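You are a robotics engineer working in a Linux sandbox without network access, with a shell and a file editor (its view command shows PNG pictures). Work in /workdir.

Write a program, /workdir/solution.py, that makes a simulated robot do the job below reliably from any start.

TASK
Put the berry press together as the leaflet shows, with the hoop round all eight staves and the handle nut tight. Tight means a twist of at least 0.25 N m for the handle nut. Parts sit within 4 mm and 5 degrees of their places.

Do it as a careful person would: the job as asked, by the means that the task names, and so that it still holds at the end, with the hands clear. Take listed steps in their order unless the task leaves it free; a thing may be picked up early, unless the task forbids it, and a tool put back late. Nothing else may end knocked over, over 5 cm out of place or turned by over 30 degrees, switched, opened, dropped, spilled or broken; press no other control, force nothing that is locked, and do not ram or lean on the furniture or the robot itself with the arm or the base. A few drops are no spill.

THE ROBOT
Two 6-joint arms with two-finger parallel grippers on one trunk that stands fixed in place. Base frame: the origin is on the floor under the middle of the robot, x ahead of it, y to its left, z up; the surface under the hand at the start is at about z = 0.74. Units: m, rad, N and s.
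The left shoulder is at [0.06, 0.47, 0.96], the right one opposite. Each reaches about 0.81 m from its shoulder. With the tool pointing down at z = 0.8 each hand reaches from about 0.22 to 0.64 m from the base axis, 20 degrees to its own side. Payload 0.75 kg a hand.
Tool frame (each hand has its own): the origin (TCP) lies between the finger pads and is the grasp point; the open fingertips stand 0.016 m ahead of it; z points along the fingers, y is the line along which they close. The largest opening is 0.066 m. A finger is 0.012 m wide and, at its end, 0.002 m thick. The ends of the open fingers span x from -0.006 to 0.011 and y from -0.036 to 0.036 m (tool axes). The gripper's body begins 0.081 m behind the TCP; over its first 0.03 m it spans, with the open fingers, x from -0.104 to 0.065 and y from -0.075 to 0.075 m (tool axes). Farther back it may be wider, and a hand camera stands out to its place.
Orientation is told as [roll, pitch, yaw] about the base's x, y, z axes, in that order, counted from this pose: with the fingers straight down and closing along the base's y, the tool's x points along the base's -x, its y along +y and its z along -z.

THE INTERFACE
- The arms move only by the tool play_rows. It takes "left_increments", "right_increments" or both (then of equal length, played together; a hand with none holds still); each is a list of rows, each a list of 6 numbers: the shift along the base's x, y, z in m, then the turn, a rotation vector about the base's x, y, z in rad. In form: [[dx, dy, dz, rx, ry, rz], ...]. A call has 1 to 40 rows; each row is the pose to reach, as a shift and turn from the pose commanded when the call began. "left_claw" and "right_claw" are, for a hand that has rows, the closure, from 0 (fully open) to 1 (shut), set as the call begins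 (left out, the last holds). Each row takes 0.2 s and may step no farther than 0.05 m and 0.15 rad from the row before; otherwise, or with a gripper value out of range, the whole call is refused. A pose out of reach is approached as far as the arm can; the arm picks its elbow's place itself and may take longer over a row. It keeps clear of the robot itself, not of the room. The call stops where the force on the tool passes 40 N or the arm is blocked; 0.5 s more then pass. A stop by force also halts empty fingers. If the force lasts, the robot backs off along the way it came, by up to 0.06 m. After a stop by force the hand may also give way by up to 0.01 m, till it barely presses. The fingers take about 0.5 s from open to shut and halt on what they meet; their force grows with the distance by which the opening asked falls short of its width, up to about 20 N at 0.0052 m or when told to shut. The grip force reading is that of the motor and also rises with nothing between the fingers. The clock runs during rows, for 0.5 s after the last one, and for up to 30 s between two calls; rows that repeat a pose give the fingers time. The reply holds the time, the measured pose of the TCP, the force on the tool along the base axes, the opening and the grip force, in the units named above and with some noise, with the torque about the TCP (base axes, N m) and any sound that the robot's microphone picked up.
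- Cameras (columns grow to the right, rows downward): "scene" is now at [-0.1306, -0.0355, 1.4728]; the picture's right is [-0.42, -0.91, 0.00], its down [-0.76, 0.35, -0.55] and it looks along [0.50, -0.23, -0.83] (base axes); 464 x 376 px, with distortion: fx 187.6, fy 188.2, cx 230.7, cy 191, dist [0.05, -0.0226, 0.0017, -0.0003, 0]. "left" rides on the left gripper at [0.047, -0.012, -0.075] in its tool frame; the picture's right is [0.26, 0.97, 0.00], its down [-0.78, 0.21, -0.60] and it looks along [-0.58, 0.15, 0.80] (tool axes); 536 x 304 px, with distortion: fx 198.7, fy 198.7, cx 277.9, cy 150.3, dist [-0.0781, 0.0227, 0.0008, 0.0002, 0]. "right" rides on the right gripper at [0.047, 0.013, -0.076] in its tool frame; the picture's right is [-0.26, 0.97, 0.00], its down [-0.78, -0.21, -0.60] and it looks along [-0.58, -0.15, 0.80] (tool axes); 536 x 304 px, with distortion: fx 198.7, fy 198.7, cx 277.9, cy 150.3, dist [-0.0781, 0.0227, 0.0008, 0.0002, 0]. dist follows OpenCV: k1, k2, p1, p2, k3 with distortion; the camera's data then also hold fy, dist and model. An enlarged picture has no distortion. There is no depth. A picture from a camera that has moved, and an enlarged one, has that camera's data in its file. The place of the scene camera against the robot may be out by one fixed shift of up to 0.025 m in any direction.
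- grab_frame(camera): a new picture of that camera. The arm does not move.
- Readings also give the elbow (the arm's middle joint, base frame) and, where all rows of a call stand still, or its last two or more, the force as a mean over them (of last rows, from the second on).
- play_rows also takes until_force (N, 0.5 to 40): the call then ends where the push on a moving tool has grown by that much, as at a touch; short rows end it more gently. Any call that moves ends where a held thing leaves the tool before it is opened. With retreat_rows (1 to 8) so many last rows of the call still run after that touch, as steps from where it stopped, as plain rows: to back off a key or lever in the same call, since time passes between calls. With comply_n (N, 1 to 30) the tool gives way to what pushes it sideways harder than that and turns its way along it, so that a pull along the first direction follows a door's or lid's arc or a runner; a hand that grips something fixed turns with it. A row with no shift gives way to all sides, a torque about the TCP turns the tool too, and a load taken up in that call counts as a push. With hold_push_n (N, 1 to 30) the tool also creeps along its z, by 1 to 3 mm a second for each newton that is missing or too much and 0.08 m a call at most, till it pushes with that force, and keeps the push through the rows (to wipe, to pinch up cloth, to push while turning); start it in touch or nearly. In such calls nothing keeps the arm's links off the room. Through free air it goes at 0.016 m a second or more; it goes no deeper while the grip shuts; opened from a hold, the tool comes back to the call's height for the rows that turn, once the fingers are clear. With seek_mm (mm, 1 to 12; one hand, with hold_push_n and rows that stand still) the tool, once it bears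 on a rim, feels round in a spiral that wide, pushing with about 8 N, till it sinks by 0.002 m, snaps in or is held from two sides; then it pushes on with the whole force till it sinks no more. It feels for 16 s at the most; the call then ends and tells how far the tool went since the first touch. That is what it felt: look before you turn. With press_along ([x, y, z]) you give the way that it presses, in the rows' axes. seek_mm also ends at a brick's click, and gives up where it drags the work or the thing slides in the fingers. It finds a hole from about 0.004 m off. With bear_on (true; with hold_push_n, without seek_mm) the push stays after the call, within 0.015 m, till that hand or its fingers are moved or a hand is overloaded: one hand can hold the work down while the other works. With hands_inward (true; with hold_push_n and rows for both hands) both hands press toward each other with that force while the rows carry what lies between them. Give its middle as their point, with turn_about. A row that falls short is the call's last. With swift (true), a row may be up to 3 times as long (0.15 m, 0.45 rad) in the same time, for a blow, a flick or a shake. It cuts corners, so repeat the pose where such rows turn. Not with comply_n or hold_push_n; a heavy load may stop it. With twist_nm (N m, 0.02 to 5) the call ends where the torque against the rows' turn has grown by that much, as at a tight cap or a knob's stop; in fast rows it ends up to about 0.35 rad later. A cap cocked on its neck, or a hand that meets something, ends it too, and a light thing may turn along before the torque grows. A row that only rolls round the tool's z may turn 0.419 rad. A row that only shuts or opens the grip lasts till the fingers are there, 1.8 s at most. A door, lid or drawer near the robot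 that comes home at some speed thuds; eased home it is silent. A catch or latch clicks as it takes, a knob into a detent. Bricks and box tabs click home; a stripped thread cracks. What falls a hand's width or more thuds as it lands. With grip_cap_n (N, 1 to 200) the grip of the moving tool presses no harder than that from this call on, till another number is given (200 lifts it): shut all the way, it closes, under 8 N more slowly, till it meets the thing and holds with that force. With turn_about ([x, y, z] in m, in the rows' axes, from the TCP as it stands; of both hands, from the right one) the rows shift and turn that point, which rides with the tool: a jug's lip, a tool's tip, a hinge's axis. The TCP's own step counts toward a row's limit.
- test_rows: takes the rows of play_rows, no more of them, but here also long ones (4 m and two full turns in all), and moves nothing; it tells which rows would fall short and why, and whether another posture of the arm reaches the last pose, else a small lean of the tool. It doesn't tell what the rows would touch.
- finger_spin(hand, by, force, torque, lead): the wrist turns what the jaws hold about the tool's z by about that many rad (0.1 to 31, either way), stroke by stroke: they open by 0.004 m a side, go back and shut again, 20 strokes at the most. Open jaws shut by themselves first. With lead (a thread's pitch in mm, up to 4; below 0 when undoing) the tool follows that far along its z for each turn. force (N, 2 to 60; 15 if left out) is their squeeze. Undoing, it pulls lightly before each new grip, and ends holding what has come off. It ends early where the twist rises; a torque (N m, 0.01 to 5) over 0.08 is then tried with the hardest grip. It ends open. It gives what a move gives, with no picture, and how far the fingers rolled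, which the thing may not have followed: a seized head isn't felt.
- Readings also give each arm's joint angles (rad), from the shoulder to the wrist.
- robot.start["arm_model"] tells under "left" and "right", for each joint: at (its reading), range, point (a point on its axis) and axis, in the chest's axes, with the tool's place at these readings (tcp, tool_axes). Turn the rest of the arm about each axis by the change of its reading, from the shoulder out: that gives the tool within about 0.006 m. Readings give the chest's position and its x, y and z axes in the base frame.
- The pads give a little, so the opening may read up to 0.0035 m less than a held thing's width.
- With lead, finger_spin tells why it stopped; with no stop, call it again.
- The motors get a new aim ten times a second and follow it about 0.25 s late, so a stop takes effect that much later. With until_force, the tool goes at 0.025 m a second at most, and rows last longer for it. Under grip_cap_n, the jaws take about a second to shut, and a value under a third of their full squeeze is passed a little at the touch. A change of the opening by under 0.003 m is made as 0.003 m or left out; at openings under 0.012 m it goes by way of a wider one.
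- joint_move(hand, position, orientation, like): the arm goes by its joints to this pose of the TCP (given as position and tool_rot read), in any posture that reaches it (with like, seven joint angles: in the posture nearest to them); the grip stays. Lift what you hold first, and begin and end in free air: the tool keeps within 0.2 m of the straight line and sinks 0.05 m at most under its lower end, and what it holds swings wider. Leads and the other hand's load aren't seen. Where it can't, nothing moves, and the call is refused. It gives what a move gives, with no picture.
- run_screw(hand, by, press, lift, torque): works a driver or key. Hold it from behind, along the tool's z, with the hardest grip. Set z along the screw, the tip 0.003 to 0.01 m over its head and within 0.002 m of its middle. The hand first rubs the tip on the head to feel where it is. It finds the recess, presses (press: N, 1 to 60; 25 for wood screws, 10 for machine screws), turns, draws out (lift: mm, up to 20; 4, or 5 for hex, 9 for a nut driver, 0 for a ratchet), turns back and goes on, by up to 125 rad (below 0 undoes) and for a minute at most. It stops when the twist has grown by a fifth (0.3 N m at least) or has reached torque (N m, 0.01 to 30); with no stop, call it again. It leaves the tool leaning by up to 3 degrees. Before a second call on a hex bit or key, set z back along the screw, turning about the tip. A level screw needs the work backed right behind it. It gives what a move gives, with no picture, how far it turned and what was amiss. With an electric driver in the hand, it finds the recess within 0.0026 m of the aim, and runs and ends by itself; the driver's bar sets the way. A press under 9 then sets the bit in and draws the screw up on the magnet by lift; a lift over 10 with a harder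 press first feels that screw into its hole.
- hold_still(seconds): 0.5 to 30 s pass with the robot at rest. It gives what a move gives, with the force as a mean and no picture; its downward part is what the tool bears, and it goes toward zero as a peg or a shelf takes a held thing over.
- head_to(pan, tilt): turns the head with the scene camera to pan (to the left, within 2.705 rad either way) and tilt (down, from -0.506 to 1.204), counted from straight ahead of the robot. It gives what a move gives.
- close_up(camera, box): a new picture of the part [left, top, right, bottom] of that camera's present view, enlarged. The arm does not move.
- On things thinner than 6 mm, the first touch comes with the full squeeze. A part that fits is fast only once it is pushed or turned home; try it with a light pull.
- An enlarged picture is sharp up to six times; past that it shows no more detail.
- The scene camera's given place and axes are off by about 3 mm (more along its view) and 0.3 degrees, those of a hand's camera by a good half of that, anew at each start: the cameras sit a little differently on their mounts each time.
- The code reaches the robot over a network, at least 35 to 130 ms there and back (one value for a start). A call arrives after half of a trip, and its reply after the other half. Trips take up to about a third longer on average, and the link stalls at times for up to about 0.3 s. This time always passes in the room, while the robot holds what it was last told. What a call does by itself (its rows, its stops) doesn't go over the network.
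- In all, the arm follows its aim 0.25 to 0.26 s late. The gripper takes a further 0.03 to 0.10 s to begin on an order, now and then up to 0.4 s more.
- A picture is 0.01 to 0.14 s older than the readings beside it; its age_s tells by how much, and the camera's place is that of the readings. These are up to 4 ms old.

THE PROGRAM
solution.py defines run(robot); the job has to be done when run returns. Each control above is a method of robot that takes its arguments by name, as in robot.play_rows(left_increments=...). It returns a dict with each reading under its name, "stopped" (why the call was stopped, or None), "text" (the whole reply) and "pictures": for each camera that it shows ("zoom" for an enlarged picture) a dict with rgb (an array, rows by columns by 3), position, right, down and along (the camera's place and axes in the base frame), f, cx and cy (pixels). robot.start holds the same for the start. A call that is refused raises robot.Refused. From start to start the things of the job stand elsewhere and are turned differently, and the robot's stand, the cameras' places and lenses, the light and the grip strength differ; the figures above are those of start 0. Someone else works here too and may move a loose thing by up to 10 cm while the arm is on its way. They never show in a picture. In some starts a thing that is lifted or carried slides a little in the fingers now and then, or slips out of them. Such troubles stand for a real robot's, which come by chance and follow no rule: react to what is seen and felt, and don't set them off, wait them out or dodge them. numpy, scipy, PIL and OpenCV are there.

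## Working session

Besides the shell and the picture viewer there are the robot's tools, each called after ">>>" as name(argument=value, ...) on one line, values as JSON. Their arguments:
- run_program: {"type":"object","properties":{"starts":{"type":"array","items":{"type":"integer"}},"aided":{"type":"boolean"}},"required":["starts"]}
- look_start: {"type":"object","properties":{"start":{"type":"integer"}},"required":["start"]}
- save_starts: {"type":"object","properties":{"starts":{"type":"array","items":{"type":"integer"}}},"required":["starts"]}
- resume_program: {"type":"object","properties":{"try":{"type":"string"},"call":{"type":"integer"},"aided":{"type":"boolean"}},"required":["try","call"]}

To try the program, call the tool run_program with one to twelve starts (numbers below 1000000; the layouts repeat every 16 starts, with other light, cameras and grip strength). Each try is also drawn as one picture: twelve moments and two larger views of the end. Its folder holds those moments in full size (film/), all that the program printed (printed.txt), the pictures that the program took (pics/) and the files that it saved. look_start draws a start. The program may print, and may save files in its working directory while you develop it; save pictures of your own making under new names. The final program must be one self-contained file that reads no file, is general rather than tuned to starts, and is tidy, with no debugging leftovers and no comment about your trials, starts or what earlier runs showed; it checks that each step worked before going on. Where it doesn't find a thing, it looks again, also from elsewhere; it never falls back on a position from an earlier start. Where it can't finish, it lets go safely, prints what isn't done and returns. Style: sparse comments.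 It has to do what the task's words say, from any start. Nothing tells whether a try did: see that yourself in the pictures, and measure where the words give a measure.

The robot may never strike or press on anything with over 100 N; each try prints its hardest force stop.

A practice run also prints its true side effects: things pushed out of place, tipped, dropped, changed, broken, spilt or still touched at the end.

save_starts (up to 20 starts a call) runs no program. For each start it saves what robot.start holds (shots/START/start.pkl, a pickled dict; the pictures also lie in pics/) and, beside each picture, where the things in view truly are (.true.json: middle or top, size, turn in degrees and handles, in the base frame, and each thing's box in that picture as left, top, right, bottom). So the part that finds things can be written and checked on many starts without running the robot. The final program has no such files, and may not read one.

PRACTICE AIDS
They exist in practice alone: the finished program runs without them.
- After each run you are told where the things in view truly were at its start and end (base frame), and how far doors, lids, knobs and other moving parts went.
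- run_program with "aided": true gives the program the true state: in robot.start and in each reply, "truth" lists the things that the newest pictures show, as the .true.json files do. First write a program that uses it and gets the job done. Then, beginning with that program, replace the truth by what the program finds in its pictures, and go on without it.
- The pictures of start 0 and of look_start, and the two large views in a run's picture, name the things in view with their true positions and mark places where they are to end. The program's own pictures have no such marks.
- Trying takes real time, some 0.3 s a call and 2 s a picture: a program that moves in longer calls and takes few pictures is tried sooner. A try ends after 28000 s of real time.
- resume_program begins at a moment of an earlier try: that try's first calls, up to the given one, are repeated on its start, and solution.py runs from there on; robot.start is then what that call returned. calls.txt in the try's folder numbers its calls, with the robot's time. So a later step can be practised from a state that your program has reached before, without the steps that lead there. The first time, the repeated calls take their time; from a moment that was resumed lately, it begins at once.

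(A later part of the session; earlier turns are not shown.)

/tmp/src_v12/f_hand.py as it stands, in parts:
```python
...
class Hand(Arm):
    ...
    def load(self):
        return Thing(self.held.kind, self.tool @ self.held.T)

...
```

View /workdir/runs/052_start126/film.png

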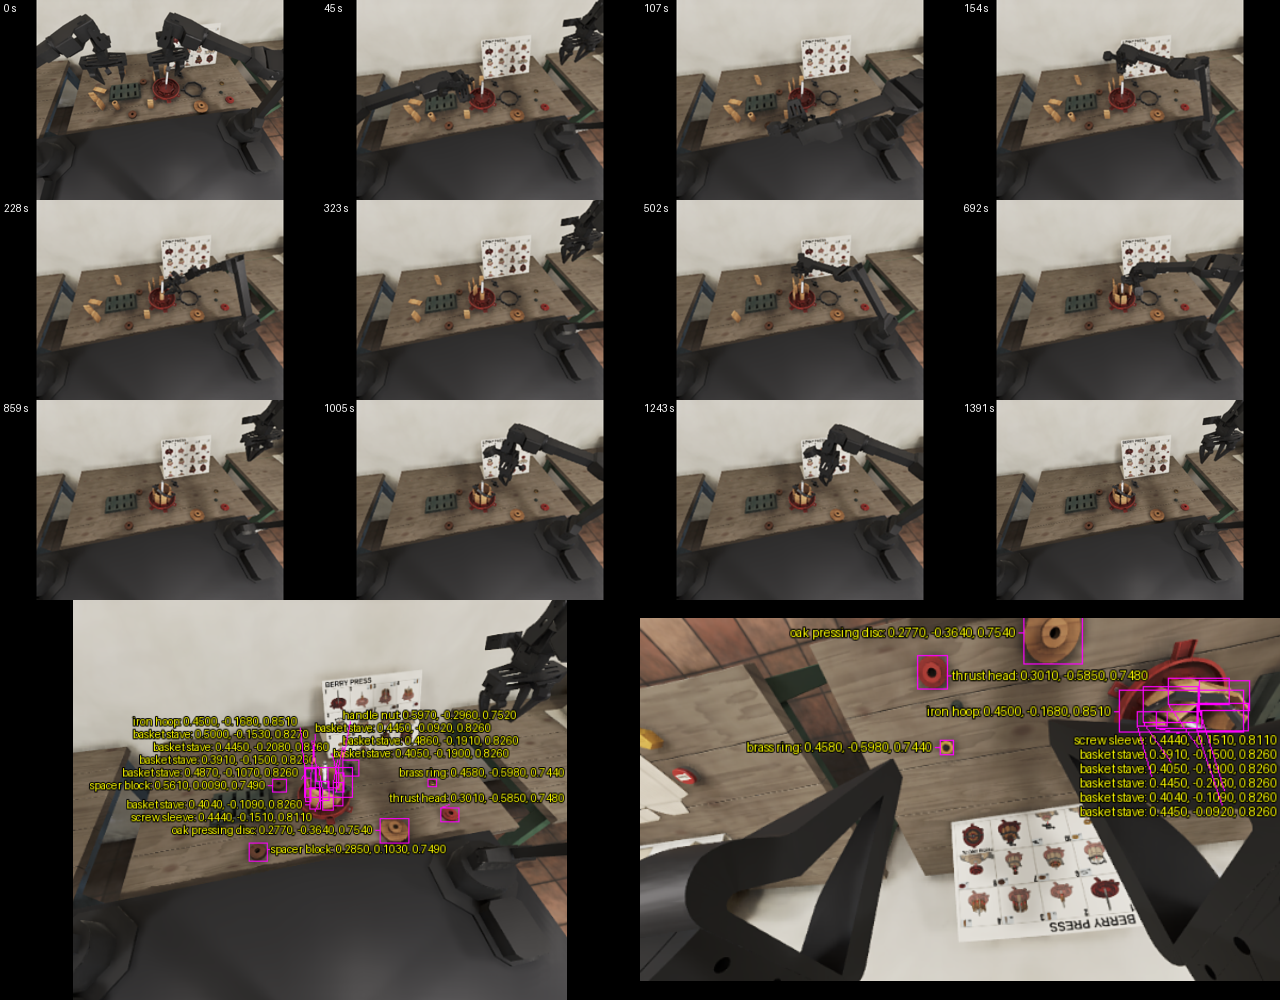

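View /workdir/runs/052_start134/film.png

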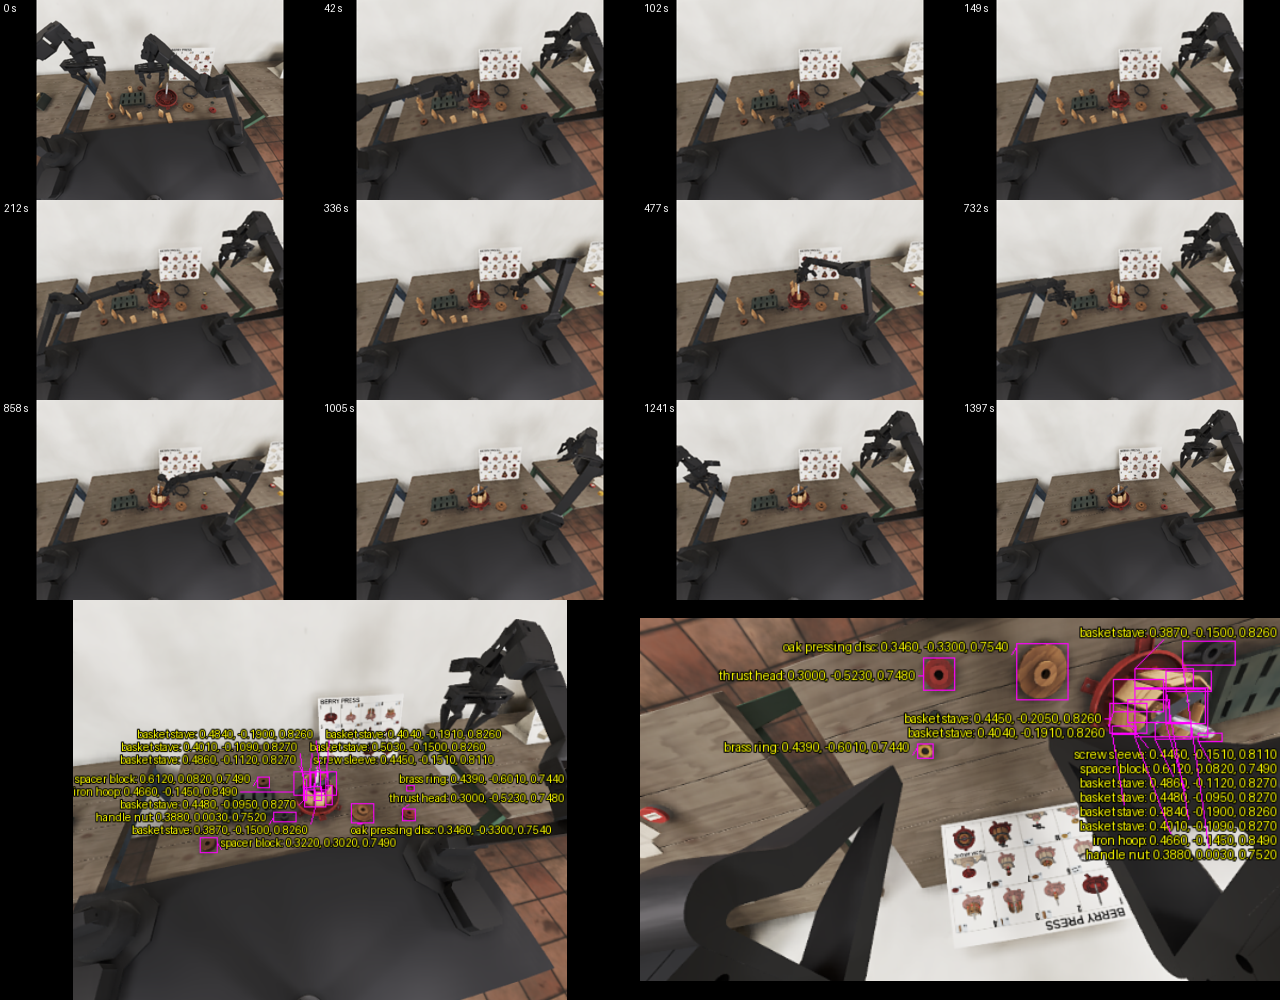

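```bash
cd /workdir; cat dev/mont.py; awk '$2>600 && $2<735' runs/052_start126/calls.txt | awk '{printf "%s:%s:%s ",$1,$2,substr($4,1,2)}'; echo; echo;  awk '$2>790 && $2<930' runs/052_start134/calls.txt | awk '{printf "%s:%s:%s ",$1,$2,substr($4,1,2)}'; echo; ls runs/052_start126/pics | grep png | sort -n | awk '{printf "%s ",$1}' | cut -c1-3000
```

```text
import sys,cv2,numpy as np,os
def mont(files,out,cols=3,w=536,lab=True):
    ims=[]
    for f in files:
        im=cv2.imread(f) if isinstance(f,str) else f
        s=w/im.shape[1];im=cv2.resize(im,(w,int(round(im.shape[0]*s))),interpolation=cv2.INTER_CUBIC if s>1 else cv2.INTER_AREA)
        if lab and isinstance(f,str) and not f.endswith(".jpg"): cv2.putText(im,os.path.basename(f)[:-4],(3,14),0,0.5,(255,255,0),1)
        ims.append(im)
    rows=[]
    for i in range(0,len(ims),cols):
        r=ims[i:i+cols];h=max(a.shape[0] for a in r)
        r=[np.pad(a,((0,h-a.shape[0]),(0,0),(0,0))) for a in r]+[np.zeros((h,w,3),np.uint8)]*(cols-len(r))
        rows.append(np.hstack(r))
    cv2.imwrite(out,np.vstack(rows))
if __name__=='__main__':
    mont(sys.argv[3:],'/workdir/pics/m.png',int(sys.argv[1]),int(sys.argv[2]))
454:600.6:pl 455:601.4:pl 456:602.4:pl 457:603.2:pl 458:604.3:pl 459:605.1:pl 460:606.0:pl 461:607.7:pl 462:608.6:pl 463:609.9:pl 464:610.7:pl 465:611.6:pl 466:612.4:pl 467:613.6:ho 468:613.7:cl 469:615.0:pl 470:617.1:pl 471:618.3:ho 472:618.4:cl 473:623.7:pl 474:624.5:pl 475:625.4:pl 476:626.5:ho 477:626.7:cl 478:628.0:pl 479:629.2:ho 480:629.3:cl 481:630.2:pl 482:631.1:pl 483:632.0:pl 484:632.8:pl 485:633.8:pl 486:634.6:pl 487:635.5:pl 488:636.3:pl 489:637.8:pl 490:639.2:pl 491:640.4:ho 492:640.6:cl 493:645.1:pl 494:646.3:ho 495:646.4:cl 496:647.9:pl 497:648.7:pl 498:649.5:pl 499:651.1:pl 500:652.3:pl 501:653.2:pl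 502:654.2:pl 503:655.5:pl 504:657.5:pl 505:662.9:pl 506:668.9:pl 507:669.8:pl 508:670.6:pl 509:671.8:ho 510:672.0:cl 511:673.5:pl 512:674.4:pl 513:675.3:pl 514:676.4:ho 515:676.5:cl 516:677.4:pl 517:678.3:pl 518:679.4:pl 519:680.2:pl 520:681.1:pl 521:681.9:pl 522:683.4:pl 523:684.9:pl 524:686.0:ho 525:686.1:cl 526:690.8:pl 527:691.9:ho 528:692.1:cl 529:692.4:cl 530:692.7:cl 531:694.0:pl 532:694.8:pl 533:695.7:pl 534:696.5:pl 535:697.4:pl 536:699.2:pl 537:700.1:pl 538:701.1:pl 539:702.3:pl 540:703.2:pl 541:704.0:pl 542:705.2:ho 543:705.4:cl 544:706.7:pl 545:708.7:pl 546:709.9:ho 547:710.1:cl 548:715.3:pl 549:719.0:pl 550:719.9:pl 551:720.7:pl 552:721.9:ho 553:722.1:cl 554:723.3:ho 555:724.6:pl 556:726.2:pl 557:730.3:pl 558:730.4:cl 559:730.6:cl 560:730.7:cl 561:730.9:cl 562:731.1:cl 563:731.2:cl 564:731.4:cl 565:731.5:cl 566:731.7:cl 567:731.8:cl 568:731.9:cl 569:732.1:cl 570:732.2:cl 571:732.4:cl 572:732.5:cl 573:732.7:cl 574:732.8:cl 

600:793.8:pl 601:799.3:pl 602:800.4:ho 603:800.5:cl 604:800.8:cl 605:801.0:cl 606:802.4:pl 607:803.3:pl 608:804.2:pl 609:805.8:pl 610:806.7:pl 611:808.0:pl 612:808.9:pl 613:809.7:pl 614:810.8:ho 615:810.9:cl 616:812.3:pl 617:814.1:pl 618:815.2:ho 619:815.4:cl 620:823.0:pl 621:823.9:pl 622:824.7:pl 623:825.9:ho 624:826.0:cl 625:827.5:pl 626:828.3:pl 627:829.4:ho 628:829.5:cl 629:830.4:pl 630:831.2:pl 631:832.0:pl 632:832.9:pl 633:833.7:pl 634:834.6:pl 635:836.0:pl 636:837.5:pl 637:838.6:ho 638:838.7:cl 639:844.5:pl 640:845.6:ho 641:845.8:cl 642:846.0:cl 643:846.3:cl 644:848.7:pl 645:849.5:pl 646:850.4:pl 647:851.2:pl 648:852.1:pl 649:852.9:pl 650:854.9:pl 651:855.8:pl 652:857.3:pl 653:858.4:pl 654:859.2:pl 655:860.2:pl 656:861.0:pl 657:862.0:pl 658:862.9:pl 659:863.7:pl 660:864.5:pl 661:865.4:pl 662:866.6:pl 663:867.4:pl 664:868.2:pl 665:869.4:ho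 666:869.5:cl 667:870.8:pl 668:872.9:pl 669:874.1:ho 670:874.2:cl 671:877.6:pl 672:878.4:pl 673:879.6:ho 674:879.7:cl 675:881.2:pl 676:882.4:ho 677:882.5:cl 678:883.4:pl 679:884.3:pl 680:885.1:pl 681:885.9:pl 682:887.3:pl 683:889.0:pl 684:890.1:ho 685:890.3:cl 686:895.6:pl 687:896.7:ho 688:898.2:pl 689:899.6:pl 690:905.6:pl 691:905.7:cl 692:905.9:cl 693:906.0:cl 694:906.1:cl 695:906.4:cl 696:906.5:cl 697:906.7:cl 698:906.8:cl 699:906.9:cl 700:907.1:cl 701:907.2:cl 702:907.3:cl 703:907.5:cl 704:911.9:pl 705:913.0:ho 706:913.2:cl 707:915.8:pl 708:916.9:ho 709:917.0:cl 710:919.9:pl 711:921.0:ho 712:921.1:cl 713:922.9:pl 714:924.1:ho 715:924.2:cl 716:927.7:pl 
000_left.png 000_right.png 000_scene.png 002_scene.png 006_zoom.png 007_zoom.png 008_zoom.png 009_zoom.png 010_zoom.png 011_zoom.png 012_zoom.png 013_zoom.png 014_zoom.png 015_zoom.png 016_zoom.png 017_zoom.png 018_zoom.png 019_zoom.png 020_zoom.png 021_zoom.png 022_zoom.png 029_zoom.png 036_zoom.png 041_zoom.png 046_zoom.png 051_zoom.png 056_zoom.png 061_zoom.png 069_zoom.png 076_zoom.png 081_zoom.png 086_zoom.png 092_zoom.png 097_zoom.png 101_zoom.png 108_zoom.png 112_zoom.png 128_zoom.png 132_zoom.png 133_zoom.png 134_zoom.png 153_zoom.png 154_zoom.png 155_zoom.png 167_zoom.png 171_zoom.png 177_zoom.png 180_zoom.png 189_zoom.png 192_zoom.png 193_zoom.png 194_zoom.png 208_zoom.png 209_zoom.png 210_zoom.png 226_zoom.png 227_zoom.png 228_zoom.png 246_zoom.png 250_zoom.png 256_zoom.png 259_zoom.png 267_zoom.png 271_zoom.png 272_zoom.png 273_zoom.png 287_zoom.png 292_zoom.png 298_zoom.png 305_zoom.png 317_zoom.png 323_zoom.png 324_zoom.png 325_zoom.png 337_zoom.png 342_zoom.png 348_zoom.png 352_zoom.png 362_zoom.png 366_zoom.png 367_zoom.png 368_zoom.png 380_zoom.png 384_zoom.png 390_zoom.png 395_zoom.png 407_zoom.png 410_zoom.png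 411_zoom.png 412_zoom.png 426_zoom.png 430_zoom.png 435_zoom.png 438_zoom.png 447_zoom.png 451_zoom.png 452_zoom.png 453_zoom.png 465_zoom.png 466_zoom.png 467_zoom.png 480_zoom.png 481_zoom.png 482_zoom.png 492_zoom.png 493_zoom.png 494_zoom.png 510_zoom.png 514_zoom.png 520_zoom.png 523_zoom.png 535_zoom.png 538_zoom.png 554_zoom.png 559_zoom.png 569_zoom.png 572_zoom.png 573_zoom.png 575_zoom.png 588_zoom.png 592_zoom.png 598_zoom.png 604_zoom.png 605_zoom.png 606_zoom.png 607_zoom.png 608_zoom.png 609_zoom.png 610_zoom.png 611_zoom.png 612_zoom.png 613_zoom.png 614_zoom.png 615_zoom.png 616_zoom.png 617_zoom.png 618_zoom.png 619_zoom.png 620_zoom.png 625_zoom.png 629_zoom.png 636_zoom.png 639_zoom.png 654_zoom.png 657_zoom.png 664_zoom.png 668_zoom.png 669_zoom.png 670_zoom.png 682_zoom.png 686_zoom.png 690_zoom.png 693_zoom.png 700_zoom.png 708_zoom.png 709_zoom.png 710_zoom.png 711_zoom.png 712_zoom.png 713_zoom.png 714_zoom.png 715_zoom.png 716_zoom.png 717_zoom.png 718_zoom.png 719_zoom.png 720_zoom.png 721_zoom.png 722_zoom.png 723_zoom.png 724_zoom.png 727_zoom.png 730_zoom.png 733_zoom.png 736_zoom.png 740_zoom.png 743_zoom.png 746_zoom.png 749_zoom.png 753_zoom.png 756_zoom.png 761_zoom.png 762_zoom.png 763_zoom.png 764_zoom.png 765_zoom.png 766_zoom.png 767_zoom.png 768_zoom.png 769_zoom.png 770_zoom.png 771_zoom.png 772_zoom.png 773_zoom.png 774_zoom.png 775_zoom.png 776_zoom.png 777_zoom.png 780_zoom.png 783_zoom.png 786_zoom.png 789_zoom.png 793_zoom.png 796_zoom.png 800_zoom.png 803_zoom.png 806_zoom.png 809_zoom.png 814_zoom.png 815_zoom.png 816_zoom.png 817_zoom.png 818_zoom.png 819_zoom.png 820_zoom.png 821_zoom.png 822_zoom.png 823_zoom.png 824_zoom.png 825_zoom.png 826_zoom.png 827_zoom.png 828_zoom.png 829_zoom.png 830_zoom.png 833_zoom.png 836_zoom.png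 839_zoom.png 842_zoom.png 847_zoom.png 850_zoo
```

```bash
cd /workdir; cat > dev/cl.py <<'E'
import sys,os,json
d=sys.argv[1];a,b=float(sys.argv[2]),float(sys.argv[3])
pics=sorted([f for f in os.listdir(d+'/pics') if f.endswith('zoom.png')],key=lambda f:int(f.split('_')[0]))
k=0;out=[]
for l in open(d+'/calls.txt'):
    p=l.split()
    s=p[3][:1]
    if p[3]=='close_up':
        j=json.load(open(d+'/pics/'+pics[k][:-3]+'json'))
        pos=j.get('position') or j.get('camera',{}).get('position')
        s='[%s%s]'%(pics[k].split('_')[0],'S' if pos and pos[2]>1.4 else '');k+=1
    if a<float(p[1])<b: out.append(s if s=='p' else '%s@%d%s'%(p[0],float(p[1]),s) if s!='h' else 'h')
print(' '.join(out))
E
python3 dev/cl.py runs/052_start126 730 880; echo; python3 dev/cl.py runs/052_start134 900 1010
```

```text
p 558@730[604S] 559@730[605S] 560@730[606S] 561@730[607S] 562@731[608S] 563@731[609S] 564@731[610S] 565@731[611S] 566@731[612S] 567@731[613S] 568@731[614S] 569@732[615S] 570@732[616S] 571@732[617S] 572@732[618S] 573@732[619S] 574@732[620S] p p p h 579@745[625] p p h 583@749[629] p p p p p h 590@755[636] p h 593@762[639] p p p p p p p p p p p p h 607@785[654] p h 610@788[657] p p p p p h 617@795[664] p p h 621@806[668] 622@806[669S] 623@806[670] p p p p p p p p p h 634@818[682] p p h 638@823[686] p p h 642@829[690] p h 645@831[693] p p p p p h 652@838[700] p p h p p p 659@858[708S] 660@859[709S] 661@859[710S] 662@859[711S] 663@859[712S] 664@859[713S] 665@860[714S] 666@860[715S] 667@860[716S] 668@860[717S] 669@860[718S] 670@860[719S] 671@860[720S] 672@861[721S] 673@861[722S] 674@861[723S] 675@861[724S] p h 678@868[727] p h 681@872[730] p h 684@877[733]

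p 691@905[742S] 692@905[743S] 693@906[744S] 694@906[745S] 695@906[746S] 696@906[747S] 697@906[748S] 698@906[749S] 699@906[750S] 700@907[751S] 701@907[752S] 702@907[753S] 703@907[754S] p h 706@913[757] p h 709@917[760] p h 712@921[763] p h 715@924[766] p p h 719@931[770] p h 722@934[773] p h 725@939[776] p h 728@943[779] p h 731@947[782] p h 734@951[785] h p p p 739@960[791S] 740@960[792S] 741@960[793S] 742@960[794S] 743@960[795S] 744@960[796S] 745@960[797S] 746@961[798S] 747@961[799S] 748@961[800S] 749@961[801S] 750@961[802S] 751@961[803S] p h 754@967[806] p h 757@972[809] p h 760@976[812] p h 763@979[815] p p h 767@986[819] p h 770@989[822] p h 773@994[825] p h 776@998[828] p h 779@1002[831] p h 782@1006[835] h p
```

```bash
cd /workdir; python3 dev/cl.py runs/052_start134 860 906; sed -n '645,660p' runs/052_start126/calls.txt; sed -n '680,692p' runs/052_start134/calls.txt; ls runs/052_start126/film runs/052_start134/film
```

```text
p p p p p p p p p p h 666@869[716] p p h 670@874[720] p p h 674@879[724] p h 677@882[727] p p p p p p h 685@890[735] p h p p p 691@905[742S] 692@905[743S]
645 831.9 s close_up
646 832.8 s play_rows
647 833.7 s play_rows
648 834.5 s play_rows
649 835.8 s play_rows
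650 837.2 s play_rows
651 838.5 s hold_still
652 838.6 s close_up
653 843.8 s play_rows
654 848.3 s play_rows
655 849.4 s hold_still
656 850.7 s play_rows
657 852.3 s play_rows
658 858.7 s play_rows
659 858.9 s close_up
660 859.2 s close_up
680 885.1 s play_rows
681 885.9 s play_rows
682 887.3 s play_rows
683 889.0 s play_rows
684 890.1 s hold_still
685 890.3 s close_up
686 895.6 s play_rows
687 896.7 s hold_still
688 898.2 s play_rows
689 899.6 s play_rows
690 905.6 s play_rows
691 905.7 s close_up
692 905.9 s close_up
runs/052_start126/film:
00_0s.png
01_45s.png
02_107s.png
03_154s.png
04_228s.png
05_323s.png
06_502s.png
07_692s.png
08_859s.png
09_1005s.png
10_1243s.png
11_1391s.png

runs/052_start134/film:
00_0s.png
01_42s.png
02_102s.png
03_149s.png
04_212s.png
05_336s.png
06_477s.png
07_732s.png
08_858s.png
09_1005s.png
10_1241s.png
11_1397s.png
```

```bash
cd /workdir; A=runs/052_start126/pics; B=runs/052_start134/pics; python3 dev/mont.py 3 520 $A/690_zoom.png $A/693_zoom.png $A/700_zoom.png $B/724_zoom.png $B/727_zoom.png $B/735_zoom.png $A/708_zoom.png $B/742_zoom.png; cat src/e_plan.py
```

```text
# ---------------------------------------------------------------- grasps and plans

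class Grasp:
    """The tool's pose on a part: jaws close along an axis, the fingertips at a point (mm), the tool leaning to one side."""

    def __init__(self, width, axis, tip, side, lean, flip, cost=0.0, skew=0, sink=0.0):
        z = -np.cos(lean * DEG) * Z - np.sin(lean * DEG) * side
        R = np.array([np.cross(axis * flip, z), axis * flip, z]).T
        self.T, self.width, self.cost = pose(np.array(tip) * MM - R @ TIP, R), width * MM, cost
        self.skew = skew  # how far askew (degrees) a part may stand for the jaws to square it
        self.sink = sink * MM  # on low parts the fingertips go on down until they all but touch
        self.loose = min(0.066, self.width + 8 * MM)

    def wide(self, skew=0, spare=16):
        return min(0.066, self.width + (spare + abs(skew) / 2) * MM)

    def fits(self, gap):
        return -4.5 * MM < gap - self.width < 3 * MM

    def closed_on(self, T):
        """Where a part that stood at T, in the tool's frame, lies once the jaws have centred and squared it."""
        pads = T @ self.T
        return pose(pads[:3, 3] * [1, 0, 1], rot(np.cross(pads[:3, 1], Y)) @ pads[:3, :3]) @ inv(self.T)


def grasps_on_top(width, axis, low, leans, beyond=0.0, at=0 * X, **options):
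    """Grasps from above whose lowest fingertip corner lies at a given height."""
    sides = [(lean, np.cross(Z, axis) * (np.sign(lean) or 1), np.sin(abs(lean) * DEG)) for lean in leans]
    return [Grasp(width, axis, at - side * beyond * sine + Z * (low + 5.5 * sine), side, abs(lean), flip, **options)
            for lean, side, sine in sides for flip in (1, -1)[:1 + bool(lean or at.any())]]


def grasps_from_side(width, axis, height, beyond, leans, **options):
    """Grasps that also take the part when it lies."""
    side = np.cross(Z, axis)
    return [Grasp(width, axis, -side * (beyond - 5.5 * abs(np.cos(lean * DEG))) + Z * height, side, lean, flip, **options)
            for lean in leans for flip in (1, -1)]


def bearing(degrees):
    return rot(Z * degrees * DEG) @ X


ROUND, HALF = np.arange(24) * 15 * DEG, np.array([0, np.pi])
LEANS = (0, 9, 14, 18, 24, 30, 35, 40, 46, 54)
GRASPS = {
    STAVE: grasps_on_top(6, X, 84, LEANS[::2] + (54, 60, 68, 76), 7, skew=40) + grasps_on_top(6, X, 85, (60, 64, 68, 72), 1, skew=40, cost=4)
    + grasps_on_top(33, Y, 85, LEANS[::2] + (54, 64, 74), cost=0.7)
    + [grasp for width, axis, beyond in ((37, Y, 3.5), (12, X, 10))
       for height, leans, cost in ((68, (50, 62, 76, 90), 1), (40, (90, 110, 130), 1), (16, (122, 130), 4))
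       for grasp in grasps_from_side(width, axis, height, beyond, leans, cost=cost)],
    SLEEVE: grasps_on_top(34, Y, 52, LEANS + (66,)) + grasps_from_side(34, Y, 48, 9, (50, 62, 76, 90, 115), cost=1.5),
    DISC: grasps_on_top(44, Y, 15, LEANS),
    SPACER: grasps_on_top(54, Y, 4, LEANS) + grasps_on_top(54, Y, 8, LEANS[1:], cost=0.7),
    HEAD: grasps_on_top(56, Y, 3.5, LEANS, 7, sink=3.2) + grasps_on_top(36, Y, 9.8, LEANS, 7, sink=1, cost=5)
    + grasps_from_side(56, Y, 7.5, 6, (128, 135.5, 150, 170)),
    RING: grasps_on_top(32, Y, 3.5, LEANS, 7, sink=3.2),
    # A finger on a lug's end and one inside hold the hoop level.
    HOOP: grasps_on_top(33.5, X, 7, (0, 14, -14, 28, -28, 42, -42), at=X * 78.75),
    NUT: grasps_on_top(34, Y, 7, LEANS) + [grasp for a in (60, 120) for grasp in grasps_on_top(35, bearing(a), 11, LEANS, cost=1.5)],
}
GRASPS = {kind: [g for g in grasps if kind.shape.distance(apply(g.T, hand_points(g.loose))).min() > MM] for kind, grasps in GRASPS.items()}
SYMMETRY = {STAVE: HALF, HOOP: HALF, NUT: HALF}
BACK = np.array([0, 0.015, 0.035, 0.06])
SPARE = {16: 0.0, 8: 4.0}  # mm by which the jaws open wider than the part, and the cost of it
REGRASP = 4.0


class Site:
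    """A pose of a part: on the table in one of its ways of resting, or on the press, where it slides in from a mouth."""

    def __init__(self, T, rest=None, thing=None, skew=0, mouth=0.0, entry=0.03, cost=0.0, lands=None):
        self.T, self.rest, self.thing, self.skew = T, rest, thing, skew
        self.mouth, self.entry, self.cost, self.lands = mouth, entry, cost, lands


class Move:
    def __init__(self, arm, grasp, source, turn, target):
        self.arm, self.grasp, self.source, self.turn, self.target = arm, grasp, source, turn, target


def sites_of(thing):
    skews = (0, 13, -13, 26, -26, 40, -40) if thing.kind is STAVE and thing.rest == 0 else (0,)
    return [Site(thing.T @ spin(Z, skew * DEG), thing.rest, thing, skew, cost=abs(skew) / 13 + bool(skew)) for skew in skews]


def backed(T, distance):
    return T @ pose(np.multiply.outer(-np.asarray(distance), Z))


def reach_cost(arm, T, entry, leeway=0.0):
    """The cost of working at tool poses, as far as the joints and the tool's lean go."""
    q = arm.joints(np.array([T, backed(T, BACK[-1]), pose(np.multiply.outer(entry, Z)) @ T]))
    lean = np.arccos(-T[..., 2, 2].clip(-1, 1)).clip(0, 1.1)
    return np.where(np.abs(q - q[0]).max((0, -1)) < 1.1 + leeway, arm.strain(q, leeway).max(0) + lean ** 2, np.inf)


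def room_cost(arm, T, opening, terrain, least=2):
    """The same, as far as the things round about go."""
    clear = terrain.clearance(arm.body(arm.joints(backed(T[..., None, :, :], BACK)), hand_points(opening))).min(-1)
    return np.where(clear < least, np.inf, 5 * ramp(clear, 12, 2) ** 2)


def room_to_take(arm, T, grasp, skew, terrain):
    """The same for fingers opened wide, and opened only as far as need be."""
    return np.array([room_cost(arm, T, grasp.wide(skew, spare), terrain) + cost for spare, cost in SPARE.items()])


def terrain_at(site, kind, things):
    """What the hand has to keep clear of at a site; at the hoop's seat a fingertip leans a stave aside."""
    return Terrain([t for t in things if t is not site.thing and not (kind is HOOP and site.rest is None and t.kind is STAVE)])


def plan(arms, kind, sources, targets, things, spots=(), later=(), doubts=()):
    """The cheapest chain of moves from a source to a target, by way of at most two spots on the table: its cost and first move.

    With things that will stand there later, the chain has to begin with a move to a spot."""
    sites, choices = [*sources, *targets, *spots], list(itertools.product(arms, GRASPS[kind]))
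    turns = spin(Z, SYMMETRY.get(kind, ROUND))
    places, entries = np.array([s.T for s in sites])[:, None] @ turns, np.array([[s.entry] for s in sites])
    costs = np.full((len(sites), len(choices), len(turns)), np.inf)
    skews, own = np.array([(abs(s.skew), s.cost) for s in sites]).T
    for k, (arm, grasp) in enumerate(choices):
        able = (skews <= grasp.skew) & ((places[:, 0, 2:] @ grasp.T @ np.insert(hand_points(grasp.wide())[::7], 3, 1, 1).T).min((1, 2)) > TABLE)
        costs[able, k] = reach_cost(arm, places[able] @ grasp.T, entries[able], 0.08) + own[able, None] + grasp.cost / 2 + 1.5 * doubts.count((arm, grasp))
    least, checked, terrains = costs.min(2), set(), {}
    a, b = len(sources), len(sources) + len(targets)
    while True:
        onward, trail, chains = least[a:b].min(0), [], []
        for _ in range(3 if spots else 1):
            total = least[:a] + onward
            site, choice = np.unravel_index(total.argmin(), total.shape)
            chain = [(site, choice)]
            for spot_for, choice_at in trail[::-1]:
                site = spot_for[choice]
                chain += [(b + site, choice), (b + site, choice := choice_at[site])]
            chains.append((total.min(), chain + [(a + least[a:b, choice].argmin(), choice)]))
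            if spots:
                leaving = least[b:] + onward
                through = least[b:] + leaving.min(1)[:, None] + REGRASP
                trail.append((through.argmin(0), leaving.argmin(1)))
                onward = through.min(0)
        total, chain = min(chains[bool(later):], key=lambda c: c[0])
        if not np.isfinite(total):
            return total, None
        if checked.issuperset(chain):
            (start, choice), (end, _) = chain[:2]
            return total, Move(*choices[choice], sites[start], turns[costs[start, choice].argmin()], sites[end])
        for site, choice in set(chain) - checked:
            (arm, grasp), key = choices[choice], sites[site].thing or site < b
            if key not in terrains:
                terrains[key] = terrain_at(sites[site], kind, [*things, *later] if site >= a else things)
            able = np.isfinite(costs[site, choice])
            tools, terrain = places[site, able] @ grasp.T, terrains[key]
            costs[site, choice, able] += (room_cost(arm, tools, grasp.loose, terrain) if a <= site < b
                                          else room_to_take(arm, tools, grasp, sites[site].skew, terrain).min(0))
            least[site, choice] = costs[site, choice].min()
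            checked.add((site, choice))


def free_spots(kind, rests, things, area, arms):
    """Poses on the table with room round them, closer together where both arms reach."""
    terrain, edges = Terrain(things), ConvexHull(area).equations
    grid = np.mgrid[0.26:0.66:0.02, -0.8:0.5:0.02, TABLE:TABLE + 1:2].reshape(3, -1).T
    grid = grid[(grid[:, :2] @ edges[:, :2].T + edges[:, 2]).max(1) < -0.015]
    far = np.max([norm(grid - arm.shoulder) for arm in arms], axis=0)
    spots = []
    for index in rests:
        rest, period = kind.rests[index]
        shape, kept = apply(rest, kind.shape.corners) + Z * 2 * MM, np.zeros((1, 3))
        shape = np.vstack([shape, apply(rest, kind.shape.points[::4]) + Z * 2 * MM])
        poses = pose(grid)[:, None] @ spin(Z, np.arange(0, period or 0.1, (30 if index else 20) * DEG))
        clear = np.array([terrain.clearance(apply(T, shape)) for T in poses])
        for k in np.argsort(far - 0.1 * (clear.min(1) >= 28)):
            if clear[k].max() >= 20 and norm(kept - grid[k]).min() > np.clip(0.35 * (far[k] - 0.55), 0.03, 0.1):
                kept = np.vstack([kept, grid[k]])
                spots += [Site(T @ rest, index, cost=ramp(c, 28, 14)) for T, c in zip(poses[k], clear[k]) if c >= 14]
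    return spots


def on_edge(spots, radius):
    """Poses just above the table from which a round part, once let go, topples onto these spots."""
    stands = [(pose(X * radius + Z * height * MM) @ spin(Y, tilt * DEG) @ pose(-X * radius), cost)
              for tilt, height, cost in ((67, 17, 0), (69, 26, 2))]
    return [Site(spot.T @ turn @ T, spot.rest, cost=spot.cost + cost, lands=spot.T)
            for spot in spots for turn in spin(Z, ROUND[::2]) for T, cost in stands]
```

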